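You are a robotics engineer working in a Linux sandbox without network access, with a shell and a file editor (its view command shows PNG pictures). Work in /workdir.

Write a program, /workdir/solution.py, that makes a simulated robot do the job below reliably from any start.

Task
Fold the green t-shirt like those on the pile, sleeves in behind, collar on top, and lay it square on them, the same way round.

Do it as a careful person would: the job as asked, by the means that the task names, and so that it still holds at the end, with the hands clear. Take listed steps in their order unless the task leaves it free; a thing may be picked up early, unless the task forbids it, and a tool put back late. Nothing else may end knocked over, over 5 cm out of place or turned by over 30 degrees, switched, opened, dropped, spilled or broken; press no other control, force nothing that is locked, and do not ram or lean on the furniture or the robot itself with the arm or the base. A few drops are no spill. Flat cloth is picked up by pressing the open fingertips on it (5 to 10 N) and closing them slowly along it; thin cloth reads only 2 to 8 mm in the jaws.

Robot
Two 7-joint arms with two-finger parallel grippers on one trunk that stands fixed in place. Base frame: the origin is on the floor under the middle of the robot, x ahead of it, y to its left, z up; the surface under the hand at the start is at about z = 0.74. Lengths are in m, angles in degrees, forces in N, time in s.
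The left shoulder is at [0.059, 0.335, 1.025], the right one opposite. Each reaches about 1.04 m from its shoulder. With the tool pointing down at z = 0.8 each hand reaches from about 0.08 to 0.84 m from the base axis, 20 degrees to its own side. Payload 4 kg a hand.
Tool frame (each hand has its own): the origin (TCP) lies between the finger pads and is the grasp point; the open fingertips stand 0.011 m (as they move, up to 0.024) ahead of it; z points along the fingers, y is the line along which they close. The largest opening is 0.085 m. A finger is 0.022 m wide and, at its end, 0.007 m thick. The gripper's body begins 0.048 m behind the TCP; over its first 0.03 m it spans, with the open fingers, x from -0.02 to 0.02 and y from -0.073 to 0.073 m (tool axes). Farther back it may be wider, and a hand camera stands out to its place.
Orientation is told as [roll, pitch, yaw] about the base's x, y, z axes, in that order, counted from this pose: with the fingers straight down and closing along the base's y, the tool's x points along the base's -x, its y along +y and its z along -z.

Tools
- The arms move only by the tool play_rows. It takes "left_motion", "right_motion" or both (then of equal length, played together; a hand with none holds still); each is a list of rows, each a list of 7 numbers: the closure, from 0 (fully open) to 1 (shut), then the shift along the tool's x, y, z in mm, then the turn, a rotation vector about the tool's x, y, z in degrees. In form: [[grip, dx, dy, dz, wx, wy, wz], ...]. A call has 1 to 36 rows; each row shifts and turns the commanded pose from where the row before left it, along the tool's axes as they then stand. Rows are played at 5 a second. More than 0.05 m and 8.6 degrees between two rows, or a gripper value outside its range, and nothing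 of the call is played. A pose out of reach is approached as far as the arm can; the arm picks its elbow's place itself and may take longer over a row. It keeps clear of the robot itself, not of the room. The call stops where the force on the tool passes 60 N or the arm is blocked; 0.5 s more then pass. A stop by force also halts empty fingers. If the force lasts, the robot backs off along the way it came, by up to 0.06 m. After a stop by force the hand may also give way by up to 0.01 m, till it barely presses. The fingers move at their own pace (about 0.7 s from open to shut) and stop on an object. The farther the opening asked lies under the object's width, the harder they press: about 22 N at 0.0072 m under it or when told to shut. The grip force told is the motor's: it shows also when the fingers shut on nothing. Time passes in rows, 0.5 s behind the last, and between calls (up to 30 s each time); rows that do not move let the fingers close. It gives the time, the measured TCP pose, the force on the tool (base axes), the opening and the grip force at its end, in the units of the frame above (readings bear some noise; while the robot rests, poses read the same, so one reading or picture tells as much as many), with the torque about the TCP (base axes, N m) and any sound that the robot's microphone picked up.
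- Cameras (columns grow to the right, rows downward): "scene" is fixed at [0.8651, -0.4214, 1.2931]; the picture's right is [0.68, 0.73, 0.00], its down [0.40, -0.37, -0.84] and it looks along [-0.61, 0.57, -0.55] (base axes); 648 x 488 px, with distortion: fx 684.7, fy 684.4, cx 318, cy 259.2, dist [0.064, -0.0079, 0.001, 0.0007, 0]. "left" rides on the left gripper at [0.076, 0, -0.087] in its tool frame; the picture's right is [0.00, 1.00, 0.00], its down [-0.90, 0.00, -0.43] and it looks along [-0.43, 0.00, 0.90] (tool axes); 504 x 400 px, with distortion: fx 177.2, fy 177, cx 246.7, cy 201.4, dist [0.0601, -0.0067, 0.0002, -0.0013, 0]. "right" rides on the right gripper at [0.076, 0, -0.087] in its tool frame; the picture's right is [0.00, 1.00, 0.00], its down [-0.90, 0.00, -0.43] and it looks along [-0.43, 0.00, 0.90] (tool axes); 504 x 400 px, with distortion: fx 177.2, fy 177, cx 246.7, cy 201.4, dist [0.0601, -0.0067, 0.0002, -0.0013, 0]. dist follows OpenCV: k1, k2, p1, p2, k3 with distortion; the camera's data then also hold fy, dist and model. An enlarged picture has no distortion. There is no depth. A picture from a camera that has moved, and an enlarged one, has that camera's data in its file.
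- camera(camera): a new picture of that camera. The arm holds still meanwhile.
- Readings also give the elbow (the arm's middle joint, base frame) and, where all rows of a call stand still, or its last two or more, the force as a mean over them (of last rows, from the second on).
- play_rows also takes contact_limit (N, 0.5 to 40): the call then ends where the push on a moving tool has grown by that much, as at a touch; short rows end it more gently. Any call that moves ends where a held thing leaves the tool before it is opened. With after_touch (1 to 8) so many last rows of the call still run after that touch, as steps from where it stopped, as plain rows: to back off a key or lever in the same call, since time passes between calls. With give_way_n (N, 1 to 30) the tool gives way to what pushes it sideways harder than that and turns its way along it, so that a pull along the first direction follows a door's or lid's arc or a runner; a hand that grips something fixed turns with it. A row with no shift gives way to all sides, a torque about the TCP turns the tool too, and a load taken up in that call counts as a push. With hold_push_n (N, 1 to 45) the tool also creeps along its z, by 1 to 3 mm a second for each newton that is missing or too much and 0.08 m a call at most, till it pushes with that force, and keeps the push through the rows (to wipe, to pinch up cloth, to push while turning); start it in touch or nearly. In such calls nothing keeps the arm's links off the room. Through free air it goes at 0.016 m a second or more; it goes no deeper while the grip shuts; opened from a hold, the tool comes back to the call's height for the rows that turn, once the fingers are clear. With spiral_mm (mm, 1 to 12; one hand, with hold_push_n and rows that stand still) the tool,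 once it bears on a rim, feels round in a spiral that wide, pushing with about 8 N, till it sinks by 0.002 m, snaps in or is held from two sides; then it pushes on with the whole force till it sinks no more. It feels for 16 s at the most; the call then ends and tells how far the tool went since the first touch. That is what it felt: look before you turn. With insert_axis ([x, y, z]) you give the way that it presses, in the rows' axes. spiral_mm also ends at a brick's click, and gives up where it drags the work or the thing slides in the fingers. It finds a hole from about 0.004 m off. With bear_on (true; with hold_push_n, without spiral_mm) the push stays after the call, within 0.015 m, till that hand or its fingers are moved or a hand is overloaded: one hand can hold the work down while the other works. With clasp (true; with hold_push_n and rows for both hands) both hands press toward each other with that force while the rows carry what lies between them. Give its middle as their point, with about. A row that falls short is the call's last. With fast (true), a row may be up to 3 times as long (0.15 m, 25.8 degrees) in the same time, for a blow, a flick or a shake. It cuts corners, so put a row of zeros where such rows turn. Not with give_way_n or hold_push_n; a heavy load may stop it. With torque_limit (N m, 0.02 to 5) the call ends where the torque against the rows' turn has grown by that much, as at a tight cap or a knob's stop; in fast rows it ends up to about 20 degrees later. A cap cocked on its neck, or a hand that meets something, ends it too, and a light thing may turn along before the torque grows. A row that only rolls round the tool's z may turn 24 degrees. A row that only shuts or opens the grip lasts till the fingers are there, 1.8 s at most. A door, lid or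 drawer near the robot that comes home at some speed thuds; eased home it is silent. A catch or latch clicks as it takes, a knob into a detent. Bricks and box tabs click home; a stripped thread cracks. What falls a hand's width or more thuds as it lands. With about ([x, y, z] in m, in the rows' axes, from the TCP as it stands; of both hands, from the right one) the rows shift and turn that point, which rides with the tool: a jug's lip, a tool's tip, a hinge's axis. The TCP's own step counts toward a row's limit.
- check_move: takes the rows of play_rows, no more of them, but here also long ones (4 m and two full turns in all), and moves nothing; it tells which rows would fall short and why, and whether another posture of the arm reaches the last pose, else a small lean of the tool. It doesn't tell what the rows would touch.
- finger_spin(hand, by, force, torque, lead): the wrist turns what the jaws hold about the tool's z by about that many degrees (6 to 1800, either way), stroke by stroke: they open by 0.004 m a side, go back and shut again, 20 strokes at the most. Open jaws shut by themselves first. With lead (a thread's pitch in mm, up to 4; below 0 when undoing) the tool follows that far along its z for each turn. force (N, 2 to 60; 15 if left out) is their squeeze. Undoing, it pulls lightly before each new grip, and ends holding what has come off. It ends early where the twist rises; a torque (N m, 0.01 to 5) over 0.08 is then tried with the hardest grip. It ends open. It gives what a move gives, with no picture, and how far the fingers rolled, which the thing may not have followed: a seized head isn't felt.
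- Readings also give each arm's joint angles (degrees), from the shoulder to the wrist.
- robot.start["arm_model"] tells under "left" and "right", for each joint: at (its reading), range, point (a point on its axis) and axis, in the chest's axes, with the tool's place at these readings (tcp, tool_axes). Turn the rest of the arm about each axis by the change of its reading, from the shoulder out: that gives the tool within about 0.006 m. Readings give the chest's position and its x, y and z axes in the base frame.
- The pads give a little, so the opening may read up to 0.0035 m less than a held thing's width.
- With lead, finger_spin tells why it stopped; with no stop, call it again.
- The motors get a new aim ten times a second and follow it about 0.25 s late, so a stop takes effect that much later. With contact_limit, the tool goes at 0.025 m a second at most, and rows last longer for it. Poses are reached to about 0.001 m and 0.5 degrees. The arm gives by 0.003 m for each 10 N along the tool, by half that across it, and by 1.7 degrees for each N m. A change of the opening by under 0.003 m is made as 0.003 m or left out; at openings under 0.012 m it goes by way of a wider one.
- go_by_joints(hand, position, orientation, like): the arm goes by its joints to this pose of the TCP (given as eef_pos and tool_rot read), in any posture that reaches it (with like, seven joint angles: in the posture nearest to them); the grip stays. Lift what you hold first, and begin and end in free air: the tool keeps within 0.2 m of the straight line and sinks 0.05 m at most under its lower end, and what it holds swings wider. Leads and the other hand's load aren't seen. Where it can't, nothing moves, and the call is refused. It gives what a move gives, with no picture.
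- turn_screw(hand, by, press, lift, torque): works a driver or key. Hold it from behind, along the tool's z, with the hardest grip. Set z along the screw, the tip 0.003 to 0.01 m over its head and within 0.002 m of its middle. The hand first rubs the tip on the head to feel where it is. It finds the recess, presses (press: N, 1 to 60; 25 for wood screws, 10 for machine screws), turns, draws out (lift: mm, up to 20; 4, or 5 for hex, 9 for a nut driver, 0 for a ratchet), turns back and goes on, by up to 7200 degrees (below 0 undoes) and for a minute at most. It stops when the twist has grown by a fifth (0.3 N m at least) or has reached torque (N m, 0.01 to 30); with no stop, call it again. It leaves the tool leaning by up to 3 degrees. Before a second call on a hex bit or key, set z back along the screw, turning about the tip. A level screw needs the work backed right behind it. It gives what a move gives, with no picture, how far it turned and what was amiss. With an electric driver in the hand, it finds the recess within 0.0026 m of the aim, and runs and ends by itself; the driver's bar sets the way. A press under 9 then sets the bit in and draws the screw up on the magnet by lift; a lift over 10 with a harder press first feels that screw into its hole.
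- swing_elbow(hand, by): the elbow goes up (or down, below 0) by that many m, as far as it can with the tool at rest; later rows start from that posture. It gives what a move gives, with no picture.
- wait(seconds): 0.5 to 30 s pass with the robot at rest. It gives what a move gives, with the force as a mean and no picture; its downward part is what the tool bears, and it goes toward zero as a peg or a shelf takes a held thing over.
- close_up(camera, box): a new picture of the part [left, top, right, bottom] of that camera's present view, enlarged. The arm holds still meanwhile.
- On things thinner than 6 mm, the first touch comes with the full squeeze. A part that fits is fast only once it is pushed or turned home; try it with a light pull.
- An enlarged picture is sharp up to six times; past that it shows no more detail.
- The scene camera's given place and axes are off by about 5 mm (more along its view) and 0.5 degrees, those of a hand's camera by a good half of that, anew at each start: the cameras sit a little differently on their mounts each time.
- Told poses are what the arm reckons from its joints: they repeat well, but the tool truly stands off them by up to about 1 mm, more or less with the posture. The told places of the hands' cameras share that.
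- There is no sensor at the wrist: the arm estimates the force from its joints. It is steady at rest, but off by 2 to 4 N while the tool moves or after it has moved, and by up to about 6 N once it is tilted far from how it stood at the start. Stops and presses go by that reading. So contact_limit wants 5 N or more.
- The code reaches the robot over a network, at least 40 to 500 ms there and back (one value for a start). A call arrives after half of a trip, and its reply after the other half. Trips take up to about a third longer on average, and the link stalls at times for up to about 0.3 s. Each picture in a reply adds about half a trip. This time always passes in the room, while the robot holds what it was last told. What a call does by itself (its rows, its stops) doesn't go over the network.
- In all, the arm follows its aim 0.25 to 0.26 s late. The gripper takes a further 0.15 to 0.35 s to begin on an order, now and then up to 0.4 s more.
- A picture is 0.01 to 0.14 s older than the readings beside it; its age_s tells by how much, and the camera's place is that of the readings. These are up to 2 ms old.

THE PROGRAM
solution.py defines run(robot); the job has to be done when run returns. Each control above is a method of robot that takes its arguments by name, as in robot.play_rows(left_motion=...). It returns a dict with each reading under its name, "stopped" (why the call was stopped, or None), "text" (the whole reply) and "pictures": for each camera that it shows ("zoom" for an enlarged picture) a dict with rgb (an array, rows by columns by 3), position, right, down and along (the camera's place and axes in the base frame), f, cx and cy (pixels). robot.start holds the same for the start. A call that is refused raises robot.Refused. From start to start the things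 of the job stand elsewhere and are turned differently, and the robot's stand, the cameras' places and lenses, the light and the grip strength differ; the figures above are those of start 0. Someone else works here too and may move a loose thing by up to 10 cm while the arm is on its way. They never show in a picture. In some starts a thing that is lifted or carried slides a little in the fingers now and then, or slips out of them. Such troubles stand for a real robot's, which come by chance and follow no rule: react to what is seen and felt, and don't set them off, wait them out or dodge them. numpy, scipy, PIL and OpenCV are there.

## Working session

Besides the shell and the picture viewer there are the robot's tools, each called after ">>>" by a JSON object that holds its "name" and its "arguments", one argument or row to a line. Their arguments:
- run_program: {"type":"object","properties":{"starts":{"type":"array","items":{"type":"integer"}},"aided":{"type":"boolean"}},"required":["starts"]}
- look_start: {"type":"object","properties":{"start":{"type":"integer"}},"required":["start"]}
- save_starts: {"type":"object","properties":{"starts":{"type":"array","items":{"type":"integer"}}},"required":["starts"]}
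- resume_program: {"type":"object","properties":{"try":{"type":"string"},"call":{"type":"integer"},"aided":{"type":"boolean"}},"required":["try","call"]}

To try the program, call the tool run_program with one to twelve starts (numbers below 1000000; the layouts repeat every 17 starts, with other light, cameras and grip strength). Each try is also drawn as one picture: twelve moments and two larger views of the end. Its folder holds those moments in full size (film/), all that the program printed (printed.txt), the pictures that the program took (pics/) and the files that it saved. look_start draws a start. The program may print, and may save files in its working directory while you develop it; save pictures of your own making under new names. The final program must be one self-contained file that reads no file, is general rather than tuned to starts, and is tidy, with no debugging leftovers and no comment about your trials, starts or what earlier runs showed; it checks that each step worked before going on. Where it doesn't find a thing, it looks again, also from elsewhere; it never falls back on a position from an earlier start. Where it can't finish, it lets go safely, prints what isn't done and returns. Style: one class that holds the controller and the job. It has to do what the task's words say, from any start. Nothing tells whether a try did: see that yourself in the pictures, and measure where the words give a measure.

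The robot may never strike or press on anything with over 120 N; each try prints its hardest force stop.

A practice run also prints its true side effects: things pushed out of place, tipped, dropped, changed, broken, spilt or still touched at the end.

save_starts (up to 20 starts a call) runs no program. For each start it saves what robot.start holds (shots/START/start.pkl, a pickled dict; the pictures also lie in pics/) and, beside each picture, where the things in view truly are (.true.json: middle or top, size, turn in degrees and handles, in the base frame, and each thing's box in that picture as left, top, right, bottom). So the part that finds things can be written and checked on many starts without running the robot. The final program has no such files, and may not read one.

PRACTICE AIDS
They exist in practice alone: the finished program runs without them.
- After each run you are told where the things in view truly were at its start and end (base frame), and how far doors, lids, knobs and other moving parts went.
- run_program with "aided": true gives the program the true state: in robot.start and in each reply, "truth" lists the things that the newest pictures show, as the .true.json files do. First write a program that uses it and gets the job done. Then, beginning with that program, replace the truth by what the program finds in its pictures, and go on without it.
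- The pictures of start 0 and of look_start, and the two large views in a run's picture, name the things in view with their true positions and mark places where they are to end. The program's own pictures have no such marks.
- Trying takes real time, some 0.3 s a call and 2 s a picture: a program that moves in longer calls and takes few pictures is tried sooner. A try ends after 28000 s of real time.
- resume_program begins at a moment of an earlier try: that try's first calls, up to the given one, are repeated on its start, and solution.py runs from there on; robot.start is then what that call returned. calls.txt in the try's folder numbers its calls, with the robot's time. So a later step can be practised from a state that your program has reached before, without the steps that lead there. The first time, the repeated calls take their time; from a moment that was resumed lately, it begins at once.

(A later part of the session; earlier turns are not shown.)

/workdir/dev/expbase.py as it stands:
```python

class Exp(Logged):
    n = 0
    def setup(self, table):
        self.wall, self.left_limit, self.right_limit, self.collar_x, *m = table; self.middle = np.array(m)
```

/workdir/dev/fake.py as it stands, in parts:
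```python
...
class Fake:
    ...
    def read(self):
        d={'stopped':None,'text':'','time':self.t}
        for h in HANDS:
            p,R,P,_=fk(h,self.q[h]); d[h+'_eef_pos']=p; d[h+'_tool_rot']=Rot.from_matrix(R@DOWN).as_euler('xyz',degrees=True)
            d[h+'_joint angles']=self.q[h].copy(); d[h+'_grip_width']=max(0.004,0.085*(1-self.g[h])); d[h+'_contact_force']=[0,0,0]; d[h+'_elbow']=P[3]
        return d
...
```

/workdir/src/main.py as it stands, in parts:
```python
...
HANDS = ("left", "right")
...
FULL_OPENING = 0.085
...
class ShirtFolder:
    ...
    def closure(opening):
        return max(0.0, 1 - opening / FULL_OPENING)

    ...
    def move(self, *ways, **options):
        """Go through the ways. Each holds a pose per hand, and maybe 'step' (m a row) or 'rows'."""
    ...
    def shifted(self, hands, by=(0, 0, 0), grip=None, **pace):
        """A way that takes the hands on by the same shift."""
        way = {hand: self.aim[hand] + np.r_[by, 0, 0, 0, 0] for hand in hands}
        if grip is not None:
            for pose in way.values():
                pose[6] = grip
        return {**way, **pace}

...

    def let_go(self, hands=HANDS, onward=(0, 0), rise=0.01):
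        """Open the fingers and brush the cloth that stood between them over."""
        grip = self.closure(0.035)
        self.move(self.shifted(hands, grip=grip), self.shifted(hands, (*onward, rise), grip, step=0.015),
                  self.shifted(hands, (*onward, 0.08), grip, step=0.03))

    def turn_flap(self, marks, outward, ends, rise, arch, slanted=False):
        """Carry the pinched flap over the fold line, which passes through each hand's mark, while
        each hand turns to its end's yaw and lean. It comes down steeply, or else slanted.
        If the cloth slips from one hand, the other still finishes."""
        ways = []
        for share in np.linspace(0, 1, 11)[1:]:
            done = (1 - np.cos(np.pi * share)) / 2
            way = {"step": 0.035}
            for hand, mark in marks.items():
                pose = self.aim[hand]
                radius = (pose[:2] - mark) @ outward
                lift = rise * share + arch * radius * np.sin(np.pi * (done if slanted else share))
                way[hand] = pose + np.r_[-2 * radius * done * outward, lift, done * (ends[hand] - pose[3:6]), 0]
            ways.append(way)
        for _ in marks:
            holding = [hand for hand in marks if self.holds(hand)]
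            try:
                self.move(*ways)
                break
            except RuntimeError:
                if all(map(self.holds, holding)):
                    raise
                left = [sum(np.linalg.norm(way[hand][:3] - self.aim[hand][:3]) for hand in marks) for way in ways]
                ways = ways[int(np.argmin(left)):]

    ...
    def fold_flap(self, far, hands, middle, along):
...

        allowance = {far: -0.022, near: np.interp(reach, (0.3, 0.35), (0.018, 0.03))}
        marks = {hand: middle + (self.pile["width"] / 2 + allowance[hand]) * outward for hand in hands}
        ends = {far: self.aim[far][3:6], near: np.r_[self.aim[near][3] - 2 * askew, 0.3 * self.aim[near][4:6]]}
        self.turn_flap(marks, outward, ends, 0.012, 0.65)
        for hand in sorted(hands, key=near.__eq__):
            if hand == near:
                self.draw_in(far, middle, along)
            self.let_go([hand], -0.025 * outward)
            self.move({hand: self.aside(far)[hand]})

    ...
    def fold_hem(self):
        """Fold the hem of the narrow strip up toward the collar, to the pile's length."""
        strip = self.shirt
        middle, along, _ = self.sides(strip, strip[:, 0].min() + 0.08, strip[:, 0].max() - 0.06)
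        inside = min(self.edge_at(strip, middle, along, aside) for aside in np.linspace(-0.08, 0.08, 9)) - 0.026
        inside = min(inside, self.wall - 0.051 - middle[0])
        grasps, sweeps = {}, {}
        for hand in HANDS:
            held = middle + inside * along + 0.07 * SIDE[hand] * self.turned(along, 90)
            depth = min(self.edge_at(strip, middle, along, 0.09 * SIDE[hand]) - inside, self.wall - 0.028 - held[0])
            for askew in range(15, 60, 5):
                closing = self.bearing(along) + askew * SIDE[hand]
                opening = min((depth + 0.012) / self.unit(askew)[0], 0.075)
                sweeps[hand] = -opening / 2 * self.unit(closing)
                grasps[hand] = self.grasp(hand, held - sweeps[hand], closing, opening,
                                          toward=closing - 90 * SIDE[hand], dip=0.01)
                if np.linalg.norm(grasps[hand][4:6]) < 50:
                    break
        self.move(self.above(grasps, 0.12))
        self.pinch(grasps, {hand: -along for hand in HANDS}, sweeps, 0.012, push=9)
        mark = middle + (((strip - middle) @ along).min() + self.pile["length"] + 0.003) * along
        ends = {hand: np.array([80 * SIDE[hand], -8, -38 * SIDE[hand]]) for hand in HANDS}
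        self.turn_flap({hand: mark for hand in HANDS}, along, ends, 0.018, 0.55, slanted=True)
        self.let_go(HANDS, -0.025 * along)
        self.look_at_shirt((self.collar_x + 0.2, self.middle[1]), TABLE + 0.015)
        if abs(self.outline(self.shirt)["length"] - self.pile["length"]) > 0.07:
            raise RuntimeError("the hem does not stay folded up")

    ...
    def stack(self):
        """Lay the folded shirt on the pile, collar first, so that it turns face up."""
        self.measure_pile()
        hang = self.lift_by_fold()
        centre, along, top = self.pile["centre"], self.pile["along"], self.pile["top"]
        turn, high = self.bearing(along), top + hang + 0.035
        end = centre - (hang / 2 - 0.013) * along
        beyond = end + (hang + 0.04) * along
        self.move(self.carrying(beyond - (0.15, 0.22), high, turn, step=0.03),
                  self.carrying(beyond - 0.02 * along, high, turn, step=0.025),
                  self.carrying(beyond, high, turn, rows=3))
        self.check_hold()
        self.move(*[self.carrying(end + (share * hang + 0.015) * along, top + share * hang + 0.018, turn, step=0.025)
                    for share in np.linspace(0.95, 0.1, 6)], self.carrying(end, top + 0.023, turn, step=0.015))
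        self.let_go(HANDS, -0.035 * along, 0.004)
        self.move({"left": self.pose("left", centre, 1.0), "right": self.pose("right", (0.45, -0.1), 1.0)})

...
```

```bash
cd /workdir && cat dev/log.py; cat dev/e31.py; cat dev/mkexp.sh; cat dev/final.py
```

```text
import pickle, time, traceback, os
T0 = time.time()
LOG = open("log.txt", "w", buffering=1)
def say(*a):
    print(*a, file=LOG)
def short(v):
    if isinstance(v, dict): return {k: short(x) for k, x in v.items()}
    if isinstance(v, (np.ndarray, list, tuple)) and np.size(v) < 12: return np.round(np.asarray(v, float), 3).tolist()
    if isinstance(v, (float, np.floating)): return round(float(v), 3)
    return v if not isinstance(v, np.ndarray) else v.shape

class Logged(ShirtFolder):
    tag = "v0"
    def move(self, *ways, **options):
        import sys
        who = sys._getframe(1).f_code.co_name
        try:
            return super().move(*ways, **options)
        finally:
            s = self.state
            say("%s t=%.1f real=%.0f" % (who, s["time"], time.time() - T0), (s["stopped"] or "")[:150], [l[:200] for l in s["text"].split("\n") if "reach" in l or "sound" in l or "clear" in l] or "")
            for h in HANDS:
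                m = self.measured(h)
                say("    ", h[0].upper(), np.round(m[:3], 3), np.round(m[3:6]).astype(int), "F", s[h + "_contact_force"], "w%.4f" % s[h + "_grip_width"], np.round(s[h + "_joint angles"]).astype(int))
            if who in ("quarter_turn", "spread") and self.holds("left") and self.holds("right"): self.snap(who)
            if who in ("stack", "lift_by_fold") and s["left_grip_width"] < 0.02:
                self.robot.camera(camera="scene")
            if who == "let_go" and self.tag in ("v5", "v6", "v7"):
                for h in [h for h in HANDS if h in ways[0]]: pickle.dump({"pic": self.robot.camera(camera=h)["pictures"][h]}, open("rel%s_%s.pkl" % (self.tag[1:], h), "wb"))
    n = 0
    def snap(self, label="", keep=False):
        self.n += 1
        r = self.robot.camera(camera="scene")
        tr = r.get("truth") or []
        t = {t["name"]: t for t in (tr["things"] if isinstance(tr, dict) else tr)}.get("green t-shirt")
        if t:
            a = self.aim["left"][:2] - self.aim["right"][:2]; a /= np.linalg.norm(a); n = np.array([a[1], -a[0]])
            c = (self.aim["left"][:2] + self.aim["right"][:2]) / 2; nk = np.array(t["neck"])
            f = lambda p, s: "f%+4d v%4d z%4d" % (1000 * (p[:2] - nk[:2]) @ n, 1000 * s * (p[:2] - nk[:2]) @ a, 1000 * (p[2] - TABLE))
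            say("snap %2d %-8s" % (self.n, label), "L", f(np.array(t["own_corners"][3]), 1), "| R", f(np.array(t["own_corners"][2]), -1), "| neck f%+4d l%+4d z%4d x%4d" % (1000 * (nk[:2] - c) @ n, 1000 * (nk[:2] - c) @ a, 1000 * (nk[2] - TABLE), 1000 * nk[0]))
        if keep:
            im = np.ascontiguousarray(np.asarray(r["pictures"]["scene"]["rgb"])[..., ::-1])
            cv2.putText(im, "%d %s" % (self.n, label), (5, 25), 0, 0.9, (0, 0, 255), 2)
            cv2.imwrite("snap%02d.png" % self.n, im)
    def picture(self, hand):
        r = self.robot.camera(camera=hand)
        name = "%s_%s.pkl" % (self.tag, hand)
        if os.path.exists(name):
            os.rename(name, next(n for n in ("%s%s_%s.pkl" % (self.tag, c, hand) for c in "abcdefghijklmnop") if not os.path.exists(n)))
        pickle.dump({"pic": r["pictures"][hand], "truth": r.get("truth")}, open(name, "wb"))
        tr = r.get("truth") or []
        t = {t["name"]: t for t in (tr["things"] if isinstance(tr, dict) else tr)}.get("green t-shirt")
        if t and hand == "left": say("  view", self.tag, "own", t["own_corners"], "neck", t["neck"], "mid", t["centre"], "top", t["top_z"])
        return r["pictures"][hand]
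    def edge_at(self, points, middle, along, aside=0.0):
        import sys
        r = super().edge_at(points, middle, along, aside)
        f = sys._getframe(1)
        if "draw_in" in (f.f_code.co_name, f.f_back.f_code.co_name): say("  == edge %+d" % (1000 * (r - self.pile["width"] / 2)))
        return r
    def withdraw(self):
        say(traceback.format_exc()); self.robot.camera(camera="scene")
        super().withdraw()
    def fold_side(self, far, *a):
        self.tag = "v5" if far == "left" else "v6"
        return super().fold_side(far, *a)
    def measure_pile(self):
        if self.tag == "v3": self.tag = "p0"
        super().measure_pile(); say("  == measure_pile", short(self.pile))
    def look_at_table(self, xy):
        super().look_at_table(xy); say("  == table", short([self.wall, self.left_limit, self.right_limit, self.collar_x, *self.middle]))
def wrap(name, tag=None, show=False):
    base = getattr(Logged, name)
    def f(self, *a, **k):
        if tag: self.tag = tag
        r = base(self, *a, **k)
        if show: say("  ==", name, short(r) if not isinstance(r, tuple) else [short(x) for x in r])
        return r
    setattr(Logged, name, f)
for name, tag in (("find_things", "v1"), ("quarter_turn", "v3"), ("spread", "v4"), ("fold_hem", "v7"), ("stack", "v9"), ("check_stack", "v10")): wrap(name, tag)
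for name in ("outline", "hem_corners", "body"): wrap(name, show=True)
def run(robot):
    Logged(robot).work()
def own(k):
    tr = k.robot.camera(camera="left").get("truth") or []
    t = {t["name"]: t for t in (tr["things"] if isinstance(tr, dict) else tr)}.get("green t-shirt")
    return t and (t["own_corners"][1], t["own_corners"][2], t["top_z"])
def run(robot):
    k = start(robot); h = HANDS
    for hand in h: shot(k, "held", hand)
    print(own(k))
    k.move(k.shifted(h, grip=0.0)); print("wide", own(k))
    for hand in h: shot(k, "wide", hand)
    for i in range(2):
        k.move(k.shifted(h, (0, 0, 0.04), step=0.015)); print("up", own(k))
        for hand in h: shot(k, "up", hand)
#!/bin/bash
# mkexp.sh RUN exp.py
cd /workdir; (cat src/main.py dev/log.py dev/expbase.py; echo "TABLE_ = $(grep -h '== table' runs/$1/log.txt | tail -1 | sed 's/.*table//')"; cat dev/$2) > solution.py; python3 -c "import ast;ast.parse(open('solution.py').read())"
"""final.py RUN [RUN..]: last picture over the pile, with the bare pile's outline (white) from the picture before."""
import sys; sys.path[:0]=['/workdir/dev','/workdir/src']
from view import *
import glob, json, os, re
def pics(run):
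    out=[]
    for f in sorted(glob.glob(f'{run}/pics/*_left.json')):
        j=json.load(open(f)); j=j.get('camera',j)
        p={k:(np.array(v,float) if isinstance(v,list) else v) for k,v in j.items()}; p['rgb']=cv2.imread(f[:-4]+'png')[...,::-1]; p['name']=os.path.basename(f)
        out.append(p)
    return out
def mask(im):
    im=cv2.GaussianBlur(im.astype('f4'),(0,0),1.5); w=np.percentile(im.reshape(-1,3),93,axis=0); b,g,r=np.moveaxis(im/w,2,0)
    m=((g-r>0.09*(g+r+0.25))&(g>b)).astype('u1'); c,_=cv2.findContours(m,cv2.RETR_EXTERNAL,cv2.CHAIN_APPROX_NONE)
    return max(c,key=cv2.contourArea)
if __name__=='__main__':
    runs=[r for a in sys.argv[1:] for r in sorted(glob.glob(f'/workdir/runs/{a}*'))]
    ims=[]; res=0.0011
    for r in runs:
        P=[p for p in pics(r) if 'dist' in p]; last=P[-1]; c=last['position'][:2]+(-0.031,0)
        if not glob.glob(r+'/v9_left.pkl') and glob.glob(r+'/log.txt') and 'Traceback' in open(r+'/log.txt').read(): continue
        prev=[p for p in P[:-1] if np.linalg.norm(p['position']-last['position'])<0.05]
        if not prev: print(r,'no pile picture'); continue
        kw=dict(xr=(c[0]-0.23,c[0]+0.23),yr=(c[1]-0.2,c[1]+0.2),res=res,grid=False)
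        a=ortho(prev[-1],0.774,**kw); b=ortho(last,0.795,**kw); ca,cb=mask(a),mask(b)
        b=np.clip((b/np.percentile(b,95))**0.7*240,0,255).astype('u1')
        cv2.drawContours(b,[ca],0,(255,255,255),1)
        (x,y),(w,h),t=cv2.minAreaRect(ca)
        if t>45: t-=90
        if t<-45: t+=90
        R=np.array([[np.cos(np.radians(t)),np.sin(np.radians(t))],[-np.sin(np.radians(t)),np.cos(np.radians(t))]])
        A=(ca[:,0]-(x,y))@R.T*res*1000; B=(cb[:,0]-(x,y))@R.T*res*1000
        d=[A[:,0].min()-B[:,0].min(),B[:,0].max()-A[:,0].max(),A[:,1].min()-B[:,1].min(),B[:,1].max()-A[:,1].max()]
        txt='L%+d R%+d far%+d near%+d'%tuple(d); txt2='%dx%d (%dx%d)'%(*np.ptp(B,axis=0),*np.ptp(A,axis=0))
        name=os.path.basename(r); print(name,txt,txt2)
        for i,s in enumerate((name+' '+txt2,txt)): cv2.putText(b,s,(3,14+i*395),0,.45,(0,0,255),1,cv2.LINE_AA)
        ims.append(b[:415,:360])
    cols=4 if len(ims)>6 or len(ims)==4 else min(3,len(ims))
    if len(ims)>8: cols=(len(ims)+1)//2; ims=[cv2.resize(i,None,fx=260/360*6/cols if cols>4 else 1,fy=260/360*6/cols,interpolation=cv2.INTER_AREA) for i in ims]
    while len(ims)%cols: ims.append(ims[0]*0)
    cv2.imwrite('/workdir/pics/f.png',np.vstack([np.hstack(ims[k:k+cols]) for k in range(0,len(ims),cols)]))
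```

```bash
cd /workdir && python3 - <<'E'
s=open('src/main.py').read()
old=s[s.index('    def let_go(self, hands=HANDS, onward=(0, 0), rise=0.01):'):s.index('    def turn_flap(')]
new='''    def let_go(self, hands=HANDS, opening=0.035, onward=(0, 0)):
        """Open the fingers and lift them out, brushing the cloth that stood between them onward."""
        grip = self.closure(opening)
        self.move(self.shifted(hands, grip=grip), self.shifted(hands, (*onward, 0.004), grip, step=0.015),
                  self.shifted(hands, (*onward, 0.08), grip, step=0.02))

'''
s=s.replace(old,new)
s=s.replace("self.let_go([hand], -0.025 * outward)","self.let_go([hand], FULL_OPENING)")
s=s.replace("self.let_go(HANDS, -0.025 * along)","self.let_go(opening=FULL_OPENING)")
s=s.replace("self.let_go(HANDS, -0.035 * along, 0.004)","self.let_go(onward=-0.035 * along)")
open('src/main.py','w').write(s)
E
grep -n let_go src/main.py; python3 dev/kdry.py far 7 12 2 16 2>&1 | tail -20; python3 dev/kdry.py near 7 12 2 16 2>&1 | tail; cat src/main.py dev/log.py > solution.py
```

```text
245:    def let_go(self, hands=HANDS, opening=0.035, onward=(0, 0)):
285:            self.let_go()
511:        self.let_go()
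542:        self.let_go()
611:            self.let_go([hand], FULL_OPENING)
671:        self.let_go(opening=FULL_OPENING)
723:        self.let_go(onward=-0.035 * along)
start      err 0.000(16) clear 0.330(16) cam 0.243(7) q4 89(2) q6lo 74(2) q6hi 102(7) q7 156(12) q3 74(7) wall 0.166(7) low 0.371(2)
quarter    err 0.000(7) clear 0.198(12) cam 0.200(7) q4 119(2) q6lo 12(2) q6hi 103(7) q7 113(7) q3 48(7) wall 0.166(7) low 0.092(7)
spread     err 0.000(12) clear 0.187(7) cam 0.252(16) q4 128(16) q6lo 19(16) q6hi 113(7) q7 158(16) q3 34(16) wall 0.088(7) low 0.117(16)
smooth     err 0.000(16) clear 0.408(16) cam 0.253(16) q4 128(16) q6lo 20(16) q6hi 100(7) q7 134(2) q3 19(2) wall 0.166(2) low 0.120(7)
side left  err 0.000(16) clear 0.293(16) cam 0.226(16) q4 112(7) q6lo 15(16) q6hi 117(16) q7 90(7) q3 98(16) wall 0.166(2) low 0.138(16)
side right err 0.000(2) clear 0.282(2) cam 0.229(2) q4 109(12) q6lo 9(2) q6hi 117(2) q7 90(7) q3 97(2) wall 0.166(2) low 0.143(16)
hem        err 0.000(16) clear 0.291(12) cam 0.144(12) q4 120(16) q6lo 13(2) q6hi 100(7) q7 127(2) q3 46(12) wall 0.157(7) low 0.144(7)
stack      err 0.000(2) clear 0.175(16) cam 0.105(16) q4 138(2) q6lo -8(2) q6hi 101(12) q7 141(16) q3 89(12) wall 0.061(2) low 0.127(16)
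time [194, 200, 195, 199]
start      err 0.000(16) clear 0.330(16) cam 0.243(7) q4 89(2) q6lo 74(2) q6hi 102(7) q7 156(12) q3 74(7) wall 0.166(7) low 0.371(2)
quarter    err 0.000(7) clear 0.198(12) cam 0.200(7) q4 119(2) q6lo 12(2) q6hi 103(7) q7 113(7) q3 48(7) wall 0.166(7) low 0.092(7)
spread     err 0.000(12) clear 0.187(7) cam 0.252(16) q4 128(16) q6lo 19(16) q6hi 113(7) q7 158(16) q3 34(16) wall 0.088(7) low 0.117(16)
smooth     err 0.000(16) clear 0.408(16) cam 0.253(16) q4 128(16) q6lo 20(16) q6hi 100(7) q7 134(2) q3 19(2) wall 0.166(2) low 0.120(7)
side left  err 0.000(16) clear 0.195(16) cam 0.186(7) q4 124(2) q6lo 17(12) q6hi 110(2) q7 130(16) q3 79(2) wall 0.166(2) low 0.130(12)
side right err 0.000(12) clear 0.164(2) cam 0.195(12) q4 120(16) q6lo 16(7) q6hi 110(16) q7 135(2) q3 80(16) wall 0.166(2) low 0.129(7)
hem        err 0.000(16) clear 0.291(12) cam 0.144(12) q4 120(16) q6lo 13(2) q6hi 100(7) q7 127(2) q3 46(12) wall 0.157(7) low 0.144(7)
stack      err 0.000(2) clear 0.175(16) cam 0.105(16) q4 138(2) q6lo -8(2) q6hi 101(12) q7 141(16) q3 89(12) wall 0.061(2) low 0.127(16)
time [215, 221, 217, 221]
```

>>> {"name": "run_program", "arguments": {
  "starts": [106,107,108,109,110,111,112,113,114,115,116,117]
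}}

```text
start 106: the program ran to its end; ended at 252 s after 109 calls; force stops 0; side effects: none; picture: runs/037_start106/film.png
truly, at the start (base frame, m): green t-shirt middle [0.498, -0.005, 0.753], its own corners (two of the hem, then the upper outer ends) [[0.702, -0.221, 0.742], [0.684, 0.2, 0.741], [0.363, 0.246, 0.75], [0.398, -0.241, 0.777]], the middle of its top edge [0.361, 0.001, 0.742], 45% lying open; small martini glass middle [0.617, -0.345, 0.796], turned 90.0 degrees; folded green t-shirt middle [0.46, 0.479, 0.769], turned -90.0 degrees; folded green t-shirt middle [0.477, 0.482, 0.749], turned -93.0 degrees; carafe stopper middle [0.61, -0.418, 0.758], turned 90.0 degrees; small holder middle [0.61, -0.446, 0.746], turned -90.0 degrees; atomiser cap middle [0.61, -0.472, 0.764], turned 90.0 degrees; napkin middle [0.428, -0.445, 0.74], its own corners [[0.295, -0.309, 0.741], [0.291, -0.569, 0.742], [0.554, -0.576, 0.741], [0.558, -0.316, 0.741]], 100% lying open
truly, at the end (base frame, m): green t-shirt middle [0.437, 0.474, 0.794], its own corners (two of the hem, then the upper outer ends) [[0.573, 0.517, 0.79], [0.573, 0.435, 0.792], [0.536, 0.407, 0.805], [0.503, 0.507, 0.789]], the middle of its top edge [0.617, 0.467, 0.784], 26% lying open; small martini glass middle [0.617, -0.345, 0.796], turned 90.0 degrees; folded green t-shirt middle [0.46, 0.479, 0.769], turned -90.0 degrees; folded green t-shirt middle [0.477, 0.482, 0.749], turned -93.0 degrees; napkin middle [0.428, -0.445, 0.74], its own corners [[0.295, -0.309, 0.741], [0.291, -0.569, 0.742], [0.554, -0.576, 0.741], [0.558, -0.316, 0.741]], 100% lying open
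The shirt lies folded on the pile.

start 107: the program ran to its end; ended at 260 s after 115 calls; force stops 0; side effects: none; picture: runs/037_start107/film.png
truly, at the start (base frame, m): green t-shirt middle [0.445, -0.116, 0.753], its own corners (two of the hem, then the upper outer ends) [[0.674, -0.307, 0.742], [0.608, 0.112, 0.741], [0.282, 0.116, 0.75], [0.374, -0.362, 0.778]], the middle of its top edge [0.308, -0.127, 0.742], 45% lying open; small martini glass middle [0.567, -0.445, 0.796], turned 90.0 degrees; folded green t-shirt middle [0.423, 0.376, 0.769], turned -89.0 degrees; folded green t-shirt middle [0.441, 0.381, 0.749], turned -91.0 degrees; carafe stopper middle [0.56, -0.518, 0.758], turned 90.0 degrees; small holder middle [0.56, -0.546, 0.746], turned -90.0 degrees; atomiser cap middle [0.56, -0.572, 0.764], turned 90.0 degrees; napkin middle [0.379, -0.545, 0.74], its own corners [[0.245, -0.409, 0.741], [0.241, -0.669, 0.742], [0.504, -0.676, 0.741], [0.508, -0.416, 0.741]], 100% lying open; laundry basket middle [0.78, 0.39, 0.777], turned -90.0 degrees
truly, at the end (base frame, m): green t-shirt middle [0.405, 0.38, 0.794], its own corners (two of the hem, then the upper outer ends) [[0.53, 0.467, 0.785], [0.546, 0.366, 0.786], [0.502, 0.35, 0.799], [0.474, 0.385, 0.8]], the middle of its top edge [0.591, 0.386, 0.781], 28% lying open; folded green t-shirt middle [0.424, 0.377, 0.769], turned -89.0 degrees; folded green t-shirt middle [0.441, 0.381, 0.749], turned -91.0 degrees
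The shirt lies folded on the pile.

start 108: the program ran to its end; ended at 253 s after 114 calls; force stops 0; side effects: none; picture: runs/037_start108/film.png
truly, at the start (base frame, m): green t-shirt middle [0.402, -0.023, 0.753], its own corners (two of the hem, then the upper outer ends) [[0.601, -0.244, 0.742], [0.594, 0.18, 0.741], [0.272, 0.23, 0.751], [0.296, -0.257, 0.777]], the middle of its top edge [0.265, -0.014, 0.742], 45% lying open; folded green t-shirt middle [0.423, 0.426, 0.769], turned -89.0 degrees; folded green t-shirt middle [0.441, 0.431, 0.749], turned -91.0 degrees; small martini glass middle [0.567, -0.395, 0.796], turned 90.0 degrees; carafe stopper middle [0.56, -0.468, 0.758], turned 90.0 degrees; laundry basket middle [0.78, 0.44, 0.777], turned -90.0 degrees; small holder middle [0.56, -0.496, 0.746], turned -90.0 degrees; atomiser cap middle [0.56, -0.522, 0.764], turned 90.0 degrees
truly, at the end (base frame, m): green t-shirt middle [0.393, 0.427, 0.793], its own corners (two of the hem, then the upper outer ends) [[0.522, 0.473, 0.789], [0.526, 0.331, 0.781], [0.466, 0.434, 0.784], [0.463, 0.488, 0.788]], the middle of its top edge [0.582, 0.433, 0.781], 28% lying open; small martini glass middle [0.567, -0.395, 0.796], turned 90.0 degrees; folded green t-shirt middle [0.423, 0.426, 0.769], turned -89.0 degrees; folded green t-shirt middle [0.441, 0.431, 0.749], turned -91.0 degrees
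The shirt lies folded on the pile.

start 109: the program ran to its end; ended at 252 s after 118 calls; force stops 0; side effects: none; picture: runs/037_start109/film.png
truly, at the start (base frame, m): green t-shirt middle [0.538, -0.135, 0.753], its own corners (two of the hem, then the upper outer ends) [[0.718, -0.372, 0.742], [0.747, 0.051, 0.741], [0.43, 0.129, 0.75], [0.414, -0.359, 0.778]], the middle of its top edge [0.402, -0.115, 0.742], 46% lying open; folded green t-shirt middle [0.523, 0.326, 0.769], turned -89.0 degrees; folded green t-shirt middle [0.541, 0.331, 0.749], turned -91.0 degrees; small martini glass middle [0.667, -0.495, 0.796], turned 90.0 degrees; napkin middle [0.479, -0.595, 0.74], its own corners [[0.345, -0.459, 0.741], [0.341, -0.719, 0.742], [0.604, -0.726, 0.741], [0.608, -0.466, 0.741]], 100% lying open
truly, at the end (base frame, m): green t-shirt middle [0.504, 0.323, 0.794], its own corners (two of the hem, then the upper outer ends) [[0.648, 0.402, 0.781], [0.659, 0.27, 0.796], [0.578, 0.317, 0.801], [0.571, 0.341, 0.794]], the middle of its top edge [0.68, 0.322, 0.781], 29% lying open; folded green t-shirt middle [0.523, 0.326, 0.769], turned -89.0 degrees; folded green t-shirt middle [0.541, 0.331, 0.749], turned -91.0 degrees
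The shirt lies folded on the pile.

start 110: the program ran to its end; ended at 283 s after 120 calls; force stops 0; side effects: none; picture: runs/037_start110/film.png
truly, at the start (base frame, m): green t-shirt middle [0.42, 0.023, 0.753], its own corners (two of the hem, then the upper outer ends) [[0.624, -0.194, 0.742], [0.606, 0.227, 0.741], [0.285, 0.273, 0.75], [0.32, -0.213, 0.778]], the middle of its top edge [0.283, 0.028, 0.742], 45% lying open; small martini glass middle [0.567, -0.345, 0.796], turned 90.0 degrees; folded green t-shirt middle [0.415, 0.483, 0.769], turned -89.0 degrees; folded green t-shirt middle [0.432, 0.488, 0.749], turned -91.0 degrees; carafe stopper middle [0.56, -0.418, 0.758], turned 90.0 degrees; small holder middle [0.56, -0.446, 0.746], turned -90.0 degrees; atomiser cap middle [0.56, -0.472, 0.764], turned 90.0 degrees
truly, at the end (base frame, m): green t-shirt middle [0.398, 0.487, 0.794], its own corners (two of the hem, then the upper outer ends) [[0.499, 0.522, 0.785], [0.535, 0.448, 0.783], [0.463, 0.497, 0.793], [0.487, 0.546, 0.8]], the middle of its top edge [0.585, 0.476, 0.781], 28% lying open; small martini glass middle [0.567, -0.345, 0.796], turned 90.0 degrees; folded green t-shirt middle [0.415, 0.483, 0.769], turned -89.0 degrees
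The shirt lies folded on the pile.

start 111: the program ran to its end; ended at 255 s after 119 calls; force stops 0; side effects: none; picture: runs/037_start111/film.png
truly, at the start (base frame, m): green t-shirt middle [0.485, -0.132, 0.753], its own corners (two of the hem, then the upper outer ends) [[0.673, -0.363, 0.742], [0.688, 0.06, 0.741], [0.368, 0.127, 0.751], [0.368, -0.361, 0.777]], the middle of its top edge [0.349, -0.117, 0.742], 45% lying open; small martini glass middle [0.617, -0.495, 0.796], turned 90.0 degrees; folded green t-shirt middle [0.474, 0.332, 0.769], turned -88.0 degrees; folded green t-shirt middle [0.491, 0.338, 0.749], turned -90.0 degrees; carafe stopper middle [0.61, -0.568, 0.758], turned 90.0 degrees
truly, at the end (base frame, m): green t-shirt middle [0.467, 0.332, 0.793], its own corners (two of the hem, then the upper outer ends) [[0.593, 0.407, 0.793], [0.621, 0.281, 0.792], [0.522, 0.247, 0.793], [0.539, 0.336, 0.8]], the middle of its top edge [0.649, 0.343, 0.781], 28% lying open; folded green t-shirt middle [0.474, 0.332, 0.769], turned -88.0 degrees; folded green t-shirt middle [0.491, 0.338, 0.749], turned -90.0 degrees
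The shirt lies folded on the pile.

start 112: the program ran to its end; ended at 260 s after 119 calls; force stops 0; side effects: none; picture: runs/037_start112/film.png
truly, at the start (base frame, m): green t-shirt middle [0.399, 0.082, 0.753], its own corners (two of the hem, then the upper outer ends) [[0.594, -0.144, 0.742], [0.594, 0.277, 0.741], [0.276, 0.338, 0.75], [0.289, -0.15, 0.777]], the middle of its top edge [0.263, 0.093, 0.742], 45% lying open; small martini glass middle [0.567, -0.295, 0.796], turned 90.0 degrees; folded green t-shirt middle [0.423, 0.526, 0.769], turned -89.0 degrees; folded green t-shirt middle [0.44, 0.531, 0.749], turned -91.0 degrees; carafe stopper middle [0.56, -0.368, 0.758], turned 90.0 degrees; napkin middle [0.379, -0.395, 0.74], its own corners [[0.245, -0.259, 0.741], [0.241, -0.519, 0.742], [0.504, -0.526, 0.741], [0.508, -0.266, 0.741]], 100% lying open; small holder middle [0.56, -0.396, 0.746], turned -90.0 degrees; atomiser cap middle [0.56, -0.422, 0.764], turned 90.0 degrees
truly, at the end (base frame, m): green t-shirt middle [0.404, 0.529, 0.794], its own corners (two of the hem, then the upper outer ends) [[0.524, 0.567, 0.786], [0.547, 0.474, 0.781], [0.47, 0.538, 0.784], [0.48, 0.616, 0.798]], the middle of its top edge [0.597, 0.542, 0.781], 29% lying open; small martini glass middle [0.567, -0.295, 0.796], turned 90.0 degrees; folded green t-shirt middle [0.423, 0.526, 0.769], turned -89.0 degrees; napkin middle [0.379, -0.395, 0.74], its own corners [[0.245, -0.259, 0.741], [0.241, -0.519, 0.742], [0.504, -0.526, 0.741], [0.508, -0.266, 0.741]], 100% lying open; folded green t-shirt middle [0.44, 0.531, 0.749], turned -91.0 degrees
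The shirt lies folded on the pile.

start 113: the program ran to its end; ended at 251 s after 112 calls; force stops 0; side effects: none; picture: runs/037_start113/film.png
truly, at the start (base frame, m): green t-shirt middle [0.539, -0.054, 0.753], its own corners (two of the hem, then the upper outer ends) [[0.74, -0.274, 0.742], [0.728, 0.147, 0.741], [0.408, 0.199, 0.75], [0.435, -0.289, 0.777]], the middle of its top edge [0.402, -0.046, 0.742], 45% lying open; folded green t-shirt middle [0.523, 0.424, 0.769], turned -86.0 degrees; folded green t-shirt middle [0.539, 0.433, 0.749], turned -89.0 degrees; small martini glass middle [0.667, -0.395, 0.796], turned 90.0 degrees
truly, at the end (base frame, m): green t-shirt middle [0.505, 0.413, 0.793], its own corners (two of the hem, then the upper outer ends) [[0.656, 0.476, 0.791], [0.661, 0.345, 0.786], [0.58, 0.398, 0.794], [0.582, 0.433, 0.784]], the middle of its top edge [0.685, 0.406, 0.781], 28% lying open; folded green t-shirt middle [0.523, 0.424, 0.769], turned -86.0 degrees; folded green t-shirt middle [0.539, 0.433, 0.749], turned -89.0 degrees; small martini glass middle [0.667, -0.395, 0.796], turned 90.0 degrees
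The shirt lies folded on the pile.

start 114: the program ran to its end; ended at 259 s after 115 calls; force stops 0; side effects: none; picture: runs/037_start114/film.png
truly, at the start (base frame, m): green t-shirt middle [0.556, 0.074, 0.753], its own corners (two of the hem, then the upper outer ends) [[0.743, -0.158, 0.742], [0.757, 0.263, 0.741], [0.44, 0.333, 0.751], [0.438, -0.154, 0.778]], the middle of its top edge [0.42, 0.09, 0.742], 45% lying open; folded green t-shirt middle [0.523, 0.526, 0.769], turned -89.0 degrees; small martini glass middle [0.667, -0.295, 0.796], turned 90.0 degrees; folded green t-shirt middle [0.54, 0.531, 0.749], turned -91.0 degrees
truly, at the end (base frame, m): green t-shirt middle [0.507, 0.528, 0.794], its own corners (two of the hem, then the upper outer ends) [[0.648, 0.602, 0.782], [0.654, 0.454, 0.792], [0.586, 0.497, 0.798], [0.581, 0.577, 0.797]], the middle of its top edge [0.681, 0.522, 0.781], 28% lying open; small martini glass middle [0.667, -0.295, 0.796], turned 90.0 degrees; folded green t-shirt middle [0.524, 0.527, 0.769], turned -89.0 degrees; napkin middle [0.479, -0.395, 0.74], its own corners [[0.345, -0.259, 0.741], [0.341, -0.519, 0.742], [0.604, -0.526, 0.741], [0.608, -0.266, 0.741]], 100% lying open; carafe stopper middle [0.66, -0.368, 0.758], turned 90.0 degrees
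The shirt lies folded on the pile.

start 115: the program ran to its end; ended at 255 s after 122 calls; force stops 0; side effects: none; picture: runs/037_start115/film.png
truly, at the start (base frame, m): green t-shirt middle [0.404, 0.051, 0.753], its own corners (two of the hem, then the upper outer ends) [[0.599, -0.174, 0.742], [0.599, 0.246, 0.741], [0.279, 0.305, 0.752], [0.294, -0.182, 0.776]], the middle of its top edge [0.267, 0.062, 0.743], 45% lying open; folded green t-shirt middle [0.423, 0.476, 0.769], turned -89.0 degrees; folded green t-shirt middle [0.44, 0.481, 0.749], turned -91.0 degrees; small martini glass middle [0.567, -0.345, 0.796], turned 90.0 degrees; carafe stopper middle [0.56, -0.418, 0.758], turned 90.0 degrees; laundry basket middle [0.78, 0.49, 0.777], turned -90.0 degrees
truly, at the end (base frame, m): green t-shirt middle [0.397, 0.469, 0.795], its own corners (two of the hem, then the upper outer ends) [[0.507, 0.501, 0.784], [0.541, 0.421, 0.783], [0.47, 0.483, 0.797], [0.441, 0.547, 0.813]], the middle of its top edge [0.586, 0.456, 0.781], 28% lying open; folded green t-shirt middle [0.423, 0.476, 0.769], turned -89.0 degrees; folded green t-shirt middle [0.44, 0.481, 0.749], turned -91.0 degrees
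The shirt lies folded on the pile.

start 116: the program ran to its end; ended at 272 s after 126 calls; force stops 0; side effects: none; picture: runs/037_start116/film.png
truly, at the start (base frame, m): green t-shirt middle [0.414, 0.036, 0.753], its own corners (two of the hem, then the upper outer ends) [[0.634, -0.165, 0.742], [0.584, 0.253, 0.741], [0.26, 0.276, 0.75], [0.332, -0.208, 0.778]], the middle of its top edge [0.276, 0.031, 0.742], 45% lying open; folded green t-shirt middle [0.424, 0.526, 0.769], turned -89.0 degrees; folded green t-shirt middle [0.441, 0.531, 0.749], turned -91.0 degrees; small martini glass middle [0.567, -0.295, 0.796], turned 90.0 degrees; laundry basket middle [0.78, 0.54, 0.777], turned -90.0 degrees; carafe stopper middle [0.56, -0.368, 0.758], turned 90.0 degrees
truly, at the end (base frame, m): green t-shirt middle [0.399, 0.529, 0.793], its own corners (two of the hem, then the upper outer ends) [[0.509, 0.59, 0.782], [0.551, 0.485, 0.784], [0.477, 0.543, 0.784], [0.492, 0.527, 0.798]], the middle of its top edge [0.577, 0.554, 0.781], 28% lying open; small martini glass middle [0.567, -0.295, 0.796], turned 90.0 degrees; folded green t-shirt middle [0.424, 0.526, 0.769], turned -89.0 degrees; napkin middle [0.378, -0.395, 0.74], its own corners [[0.245, -0.259, 0.741], [0.241, -0.519, 0.742], [0.504, -0.526, 0.741], [0.508, -0.266, 0.741]], 100% lying open; folded green t-shirt middle [0.441, 0.531, 0.749], turned -91.0 degrees
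The shirt lies folded on the pile.

start 117: the program ran to its end; ended at 308 s after 117 calls; force stops 0; side effects: none; picture: runs/037_start117/film.png
truly, at the start (base frame, m): green t-shirt middle [0.453, -0.142, 0.753], its own corners (two of the hem, then the upper outer ends) [[0.653, -0.363, 0.742], [0.644, 0.058, 0.741], [0.324, 0.112, 0.75], [0.348, -0.376, 0.777]], the middle of its top edge [0.317, -0.133, 0.742], 45% lying open; small martini glass middle [0.567, -0.495, 0.796], turned 90.0 degrees; carafe stopper middle [0.56, -0.568, 0.758], turned 90.0 degrees; small holder middle [0.56, -0.596, 0.746], turned -90.0 degrees; atomiser cap middle [0.56, -0.622, 0.764], turned 90.0 degrees; napkin middle [0.379, -0.595, 0.74], its own corners [[0.245, -0.459, 0.741], [0.241, -0.719, 0.742], [0.504, -0.726, 0.741], [0.508, -0.466, 0.741]], 100% lying open; folded green t-shirt middle [0.421, 0.33, 0.769], turned -89.0 degrees; copper cup middle [0.567, -0.696, 0.761], turned 90.0 degrees; folded green t-shirt middle [0.438, 0.335, 0.749], turned -92.0 degrees
truly, at the end (base frame, m): green t-shirt middle [0.401, 0.33, 0.794], its own corners (two of the hem, then the upper outer ends) [[0.504, 0.368, 0.784], [0.531, 0.258, 0.785], [0.506, 0.331, 0.789], [0.499, 0.363, 0.806]], the middle of its top edge [0.587, 0.345, 0.781], 29% lying open; folded green t-shirt middle [0.421, 0.33, 0.769], turned -89.0 degrees; folded green t-shirt middle [0.438, 0.335, 0.749], turned -92.0 degrees
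The shirt lies folded on the pile.
```

```bash
cd /workdir; python3 dev/final.py 037; python3 dev/table.py 037 2>&1 | tail -15; python3 dev/place.py 037 2>&1 | tail -20
```

```text
037_start106 L-6 R+3 far-6 near+14 275x361 (278x353)
037_start107 L+6 R-2 far+5 near+8 281x365 (277x352)
037_start108 L-1 R+4 far-3 near+16 281x366 (277x352)
037_start109 L+10 R+12 far-5 near+0 297x342 (274x347)
037_start110 L+0 R+1 far+0 near+5 276x355 (275x349)
037_start111 L+11 R-1 far+6 near-3 288x356 (278x352)
037_start112 L+4 R+4 far+13 near+14 291x386 (282x358)
037_start113 L-6 R+19 far+2 near+8 289x361 (276x349)
037_start114 L+2 R+13 far-4 near+3 293x349 (276x349)
037_start115 L-6 R+15 far-5 near+10 280x352 (272x347)
037_start116 L+20 R+3 far+1 near+23 301x377 (278x352)
037_start117 L+13 R+6 far+11 near+7 295x368 (275x349)
Traceback (most recent call last):
  File "/workdir/dev/place.py", line 26, in <module>
    A=np.array(A); print('mean    ',F%tuple(A.mean(0))); print('sd      ',F%tuple(A.std(0))); np.save('/tmp/place.npy',A)
                                    ^
NameError: name 'F' is not defined. Did you mean: 'f'?
```

View /workdir/pics/f.png

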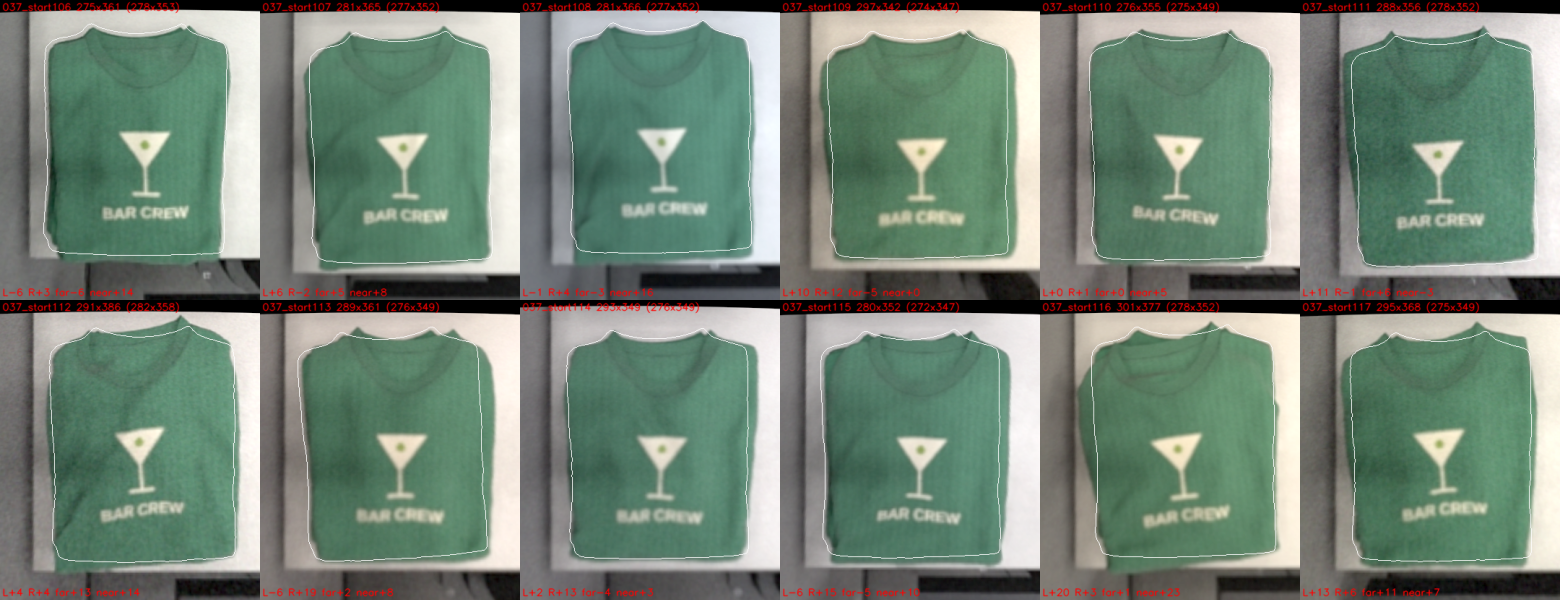

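```bash
cd /workdir && cat dev/stages.py; cat dev/profs.py; ls runs/037_start116 runs/037_start116/pics | head -150; python3 dev/profs.py 037
```

```text
"""stages.py RUN tag:x0:x1:halfwidth[:z] ... : one row per tag, one column per start"""
import sys; sys.path.insert(0,'/workdir/dev')
from view import *
import glob, os
runs=[os.path.basename(r) for r in sorted(glob.glob(f'/workdir/runs/{sys.argv[1]}*'))]
N=6 if len(runs)>8 else len(runs); W=min(380,1560//N); rows=[]; allruns=runs
for runs,a in [((allruns[i:i+N]+['x']*N)[:N],a) for a in sys.argv[2:] for i in range(0,len(allruns),N)]:
    t,*b=a.split(':'); b=list(map(float,b)); z=b[3] if len(b)>3 else 0.75; res=2*b[2]/W; row=[]
    for r in runs:
        f=f'/workdir/runs/{r}/{t}_left.pkl'; H=int((b[1]-b[0])/res)-1
        if not os.path.exists(f): row.append(np.zeros((H,W-1,3),'u1')); continue
        d=pickle.load(open(f,'rb')); y=d['pic']['position'][1]-0.124+0.008
        im=both(r,t,xr=b[:2],yr=(y-b[2],y+b[2]),res=res,z=z,grid=False)
        tr=d.get('truth') or []
        for th in (tr['things'] if isinstance(tr,dict) else tr):
            if th['name']=='green t-shirt':
                for c in th['own_corners']+[th['neck']]: cv2.circle(im,(int((y+b[2]-c[1])/res),int((b[1]-c[0])/res)),2,(0,0,255),-1)
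        row.append(im[:H,:W-1])
    rows.append(np.hstack(row))
cv2.imwrite('/workdir/pics/o.png',np.vstack(rows))
import sys; sys.path[:0]=['/workdir/src','/workdir/dev']
import glob,pickle,os,ast,re
from main import *
k=ShirtFolder.__new__(ShirtFolder)
def shape(r,tag,z=TABLE+.006):
    ds=[pickle.load(open(f'{r}/{tag}_{h}.pkl','rb')) for h in HANDS]
    k.left_limit=ast.literal_eval([l for l in open(r+'/log.txt') if '== table' in l][-1].split('table')[1].strip())[1]
    tr=ds[0]['truth'] or []; tr=tr['things'] if isinstance(tr,dict) else tr
    t=next((t for t in tr if t['name']=='green t-shirt'),None)
    p=[d['pic'] for d in ds]; c=(p[0]['position'][:2]+np.array(p[1]['position'][:2]))/2
    return k.shirt_in(p,c,z),t
US=(0.05,0.1,0.15,0.2,0.3,0.4,0.5,0.58)
def prof(pts,m,al,out,us=US):
    u=(pts-m)@al; u-=u.min(); v=(pts-m)@out
    return np.array([v[np.abs(u-x)<.01].max(initial=-9) for x in us])
f=lambda a:' '.join('%+3d'%x for x in np.clip(1000*a,-99,99))
if __name__=='__main__':
  A=[]
  for r in [r for a in sys.argv[1:] for r in sorted(glob.glob(f'/workdir/runs/{a}*'))]:
    if not os.path.exists(r+'/v6_right.pkl'): continue
    k.shirt,t=shape(r,'v4'); m,al,w=k.body(); ac=k.turned(al,90); nk=(np.array(t['neck'][:2])-m)@ac if t else 0
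    b,_=shape(r,'v5'); c,t6=shape(r,'v6')
    L5=prof(b,m,al,ac)-.1375; L=prof(c,m,al,ac)-.1375; R=prof(c,m,al,-ac)-.1375; n6=(np.array(t6['neck'][:2])-m)@ac if t6 else 0
    print(r[-11:].replace('start',''),'rot%+2.0f neck%+3d%+3d'%(k.bearing(al),1000*nk,1000*n6),'L',f(L),'R',f(R),'W',f(L+R)[:19]); A.append(np.r_[L5,L,R,L+R])
  A=np.array(A)
  for n,i in (('L5',0),('L',8),('R',16),('W',24)): print(n,'mean',f(A[:,i:i+8].mean(0)),'sd',f(A[:,i:i+8].std(0)))
runs/037_start116:
calls.txt
film
film.png
log.txt
p0_left.pkl
p0a_left.pkl
pics
printed.txt
rel5_left.pkl
rel5_right.pkl
rel6_left.pkl
rel6_right.pkl
rel7_left.pkl
rel7_right.pkl
solution.py
v10_left.pkl
v10a_left.pkl
v1_left.pkl
v1_right.pkl
v1a_left.pkl
v3_left.pkl
v3_right.pkl
v3a_left.pkl
v3a_right.pkl
v4_left.pkl
v4_right.pkl
v4a_left.pkl
v4a_right.pkl
v5_left.pkl
v5_right.pkl
v5a_left.pkl
v5b_left.pkl
v5c_left.pkl
v6_left.pkl
v6_right.pkl
v6a_right.pkl
v6b_right.pkl
v6c_right.pkl
v7_left.pkl
v7_right.pkl
v9_left.pkl
v9a_left.pkl

runs/037_start116/pics:
000_left.json
000_left.png
000_right.json
000_right.png
000_scene.json
000_scene.png
003_left.json
003_left.png
004_right.json
004_right.png
006_left.json
006_left.png
009_left.json
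009_left.png
010_right.json
010_right.png
017_scene.json
017_scene.png
020_scene.json
020_scene.png
024_left.json
024_left.png
025_right.json
025_right.png
027_left.json
027_left.png
030_left.json
030_left.png
037_scene.json
037_scene.png
040_scene.json
040_scene.png
043_scene.json
043_scene.png
047_left.json
047_left.png
048_right.json
048_right.png
054_left.json
054_left.png
055_right.json
055_right.png
068_left.json
068_left.png
073_left.json
073_left.png
076_left.json
076_left.png
080_left.json
080_left.png
083_right.json
083_right.png
088_left.json
088_left.png
089_right.json
089_right.png
101_right.json
101_right.png
106_right.json
106_right.png
109_right.json
109_right.png
113_right.json
113_right.png
116_left.json
116_left.png
121_left.json
121_left.png
122_right.json
122_right.png
129_left.json
129_left.png
130_right.json
130_right.png
133_left.json
133_left.png
134_right.json
134_right.png
136_left.json
136_left.png
139_left.json
139_left.png
145_scene.json
145_scene.png
147_scene.json
147_scene.png
149_scene.json
149_scene.png
153_left.json
153_left.png
155_left.json
155_left.png
37_106 rot-3 neck +0 +0 L  -2  +0  +0  -2  -7 -11 -14 -18 R -23 -23 -25 -28 -31 -29 -24 -21 W -26 -23 -26 -30 -38
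37_107 rot-2 neck +0 +0 L  -5  +2  +2  +1  -6  -8  -9 -14 R  +0  -4  -8 -10 -12 -14 -20 -23 W  -6  -2  -6  -8 -18
37_108 rot-2 neck +0 +0 L  -9  +2  +0  -1  +0  -3 -10 -23 R  -1  +1  +1  -2  -4  -4  -8 -11 W -10  +3  +1  -4  -4
37_109 rot-4 neck +0 +0 L  +1  +5  +2  -1  -4  -9 -11 -16 R  +0  -3  -2  -3  -1  -6 -11 -21 W  +2  +1  +0  -4  -5
37_110 rot-4 neck +0 +0 L  -1  -5  -6  -9 -12 -14 -24 -31 R  +0  +2  +0  +0  +0  -4  -7 -14 W  +0  -3  -5  -8 -12
37_111 rot+0 neck +0 +0 L  +4  +0  -6 -12 -24 -29 -29 -29 R  +0  +2  +3  +1  +1  -5 -13 -22 W  +5  +3  -2 -10 -22
37_112 rot-4 neck +0 +0 L  -2  +5  +3  +0  -4 -10 -19 -25 R  -3  +0  +3  +3  +1  +0  -4 -10 W  -6  +6  +6  +3  -3
37_113 rot-2 neck +0 +0 L  +2  +0  -2  -7 -12 -16 -18 -23 R  -8  +0  +6  +8  +7  +2  -2 -11 W  -6  -1  +3  +1  -4
37_114 rot-3 neck +0 +0 L  -3  +0  +1  +1  +0  +0  -3  -9 R  +3  +4  +2  +0  -4  -6 -12 -22 W  +0  +5  +4  +1  -4
37_115 rot-6 neck +0 +0 L  +0  +0  -1  -3  -5  -7 -16 -26 R  -7  -4  +0  +0  -3  -6 -10 -14 W  -7  -3  +0  -3  -8
37_116 rot-6 neck +0 +0 L  -2  -1  -1  -4  -9 -10 -12 -17 R  +5  +0  -5  -6 -10  -9 -14 -24 W  +3  -1  -7 -10 -19
37_117 rot+0 neck +0 +0 L  +5  +7  +2  +0  -2  -8  -9 -18 R  +1  +1  +2  -1 -12 -13 -15 -16 W  +7  +9  +5  +0 -14
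L5 mean  +0  +1  +0  -3  -7 -11 -15 -21 sd  +4  +3  +3  +4  +6  +6  +6  +6
L mean  -1  +1  +0  -3  -7 -10 -14 -21 sd  +4  +3  +3  +4  +6  +6  +6  +6
R mean  -2  -1  -1  -3  -5  -8 -12 -17 sd  +7  +7  +8  +8  +9  +7  +5  +5
W mean  -3  +0  -2  -6 -13 -19 -27 -39 sd  +8  +8  +8  +8  +9  +9  +7  +5
```

```bash
cd /workdir && python3 dev/stages.py 037 v6:0.22:0.97:0.25:0.755 v7:0.22:0.72:0.25:0.76
```

```text
(no output)
```

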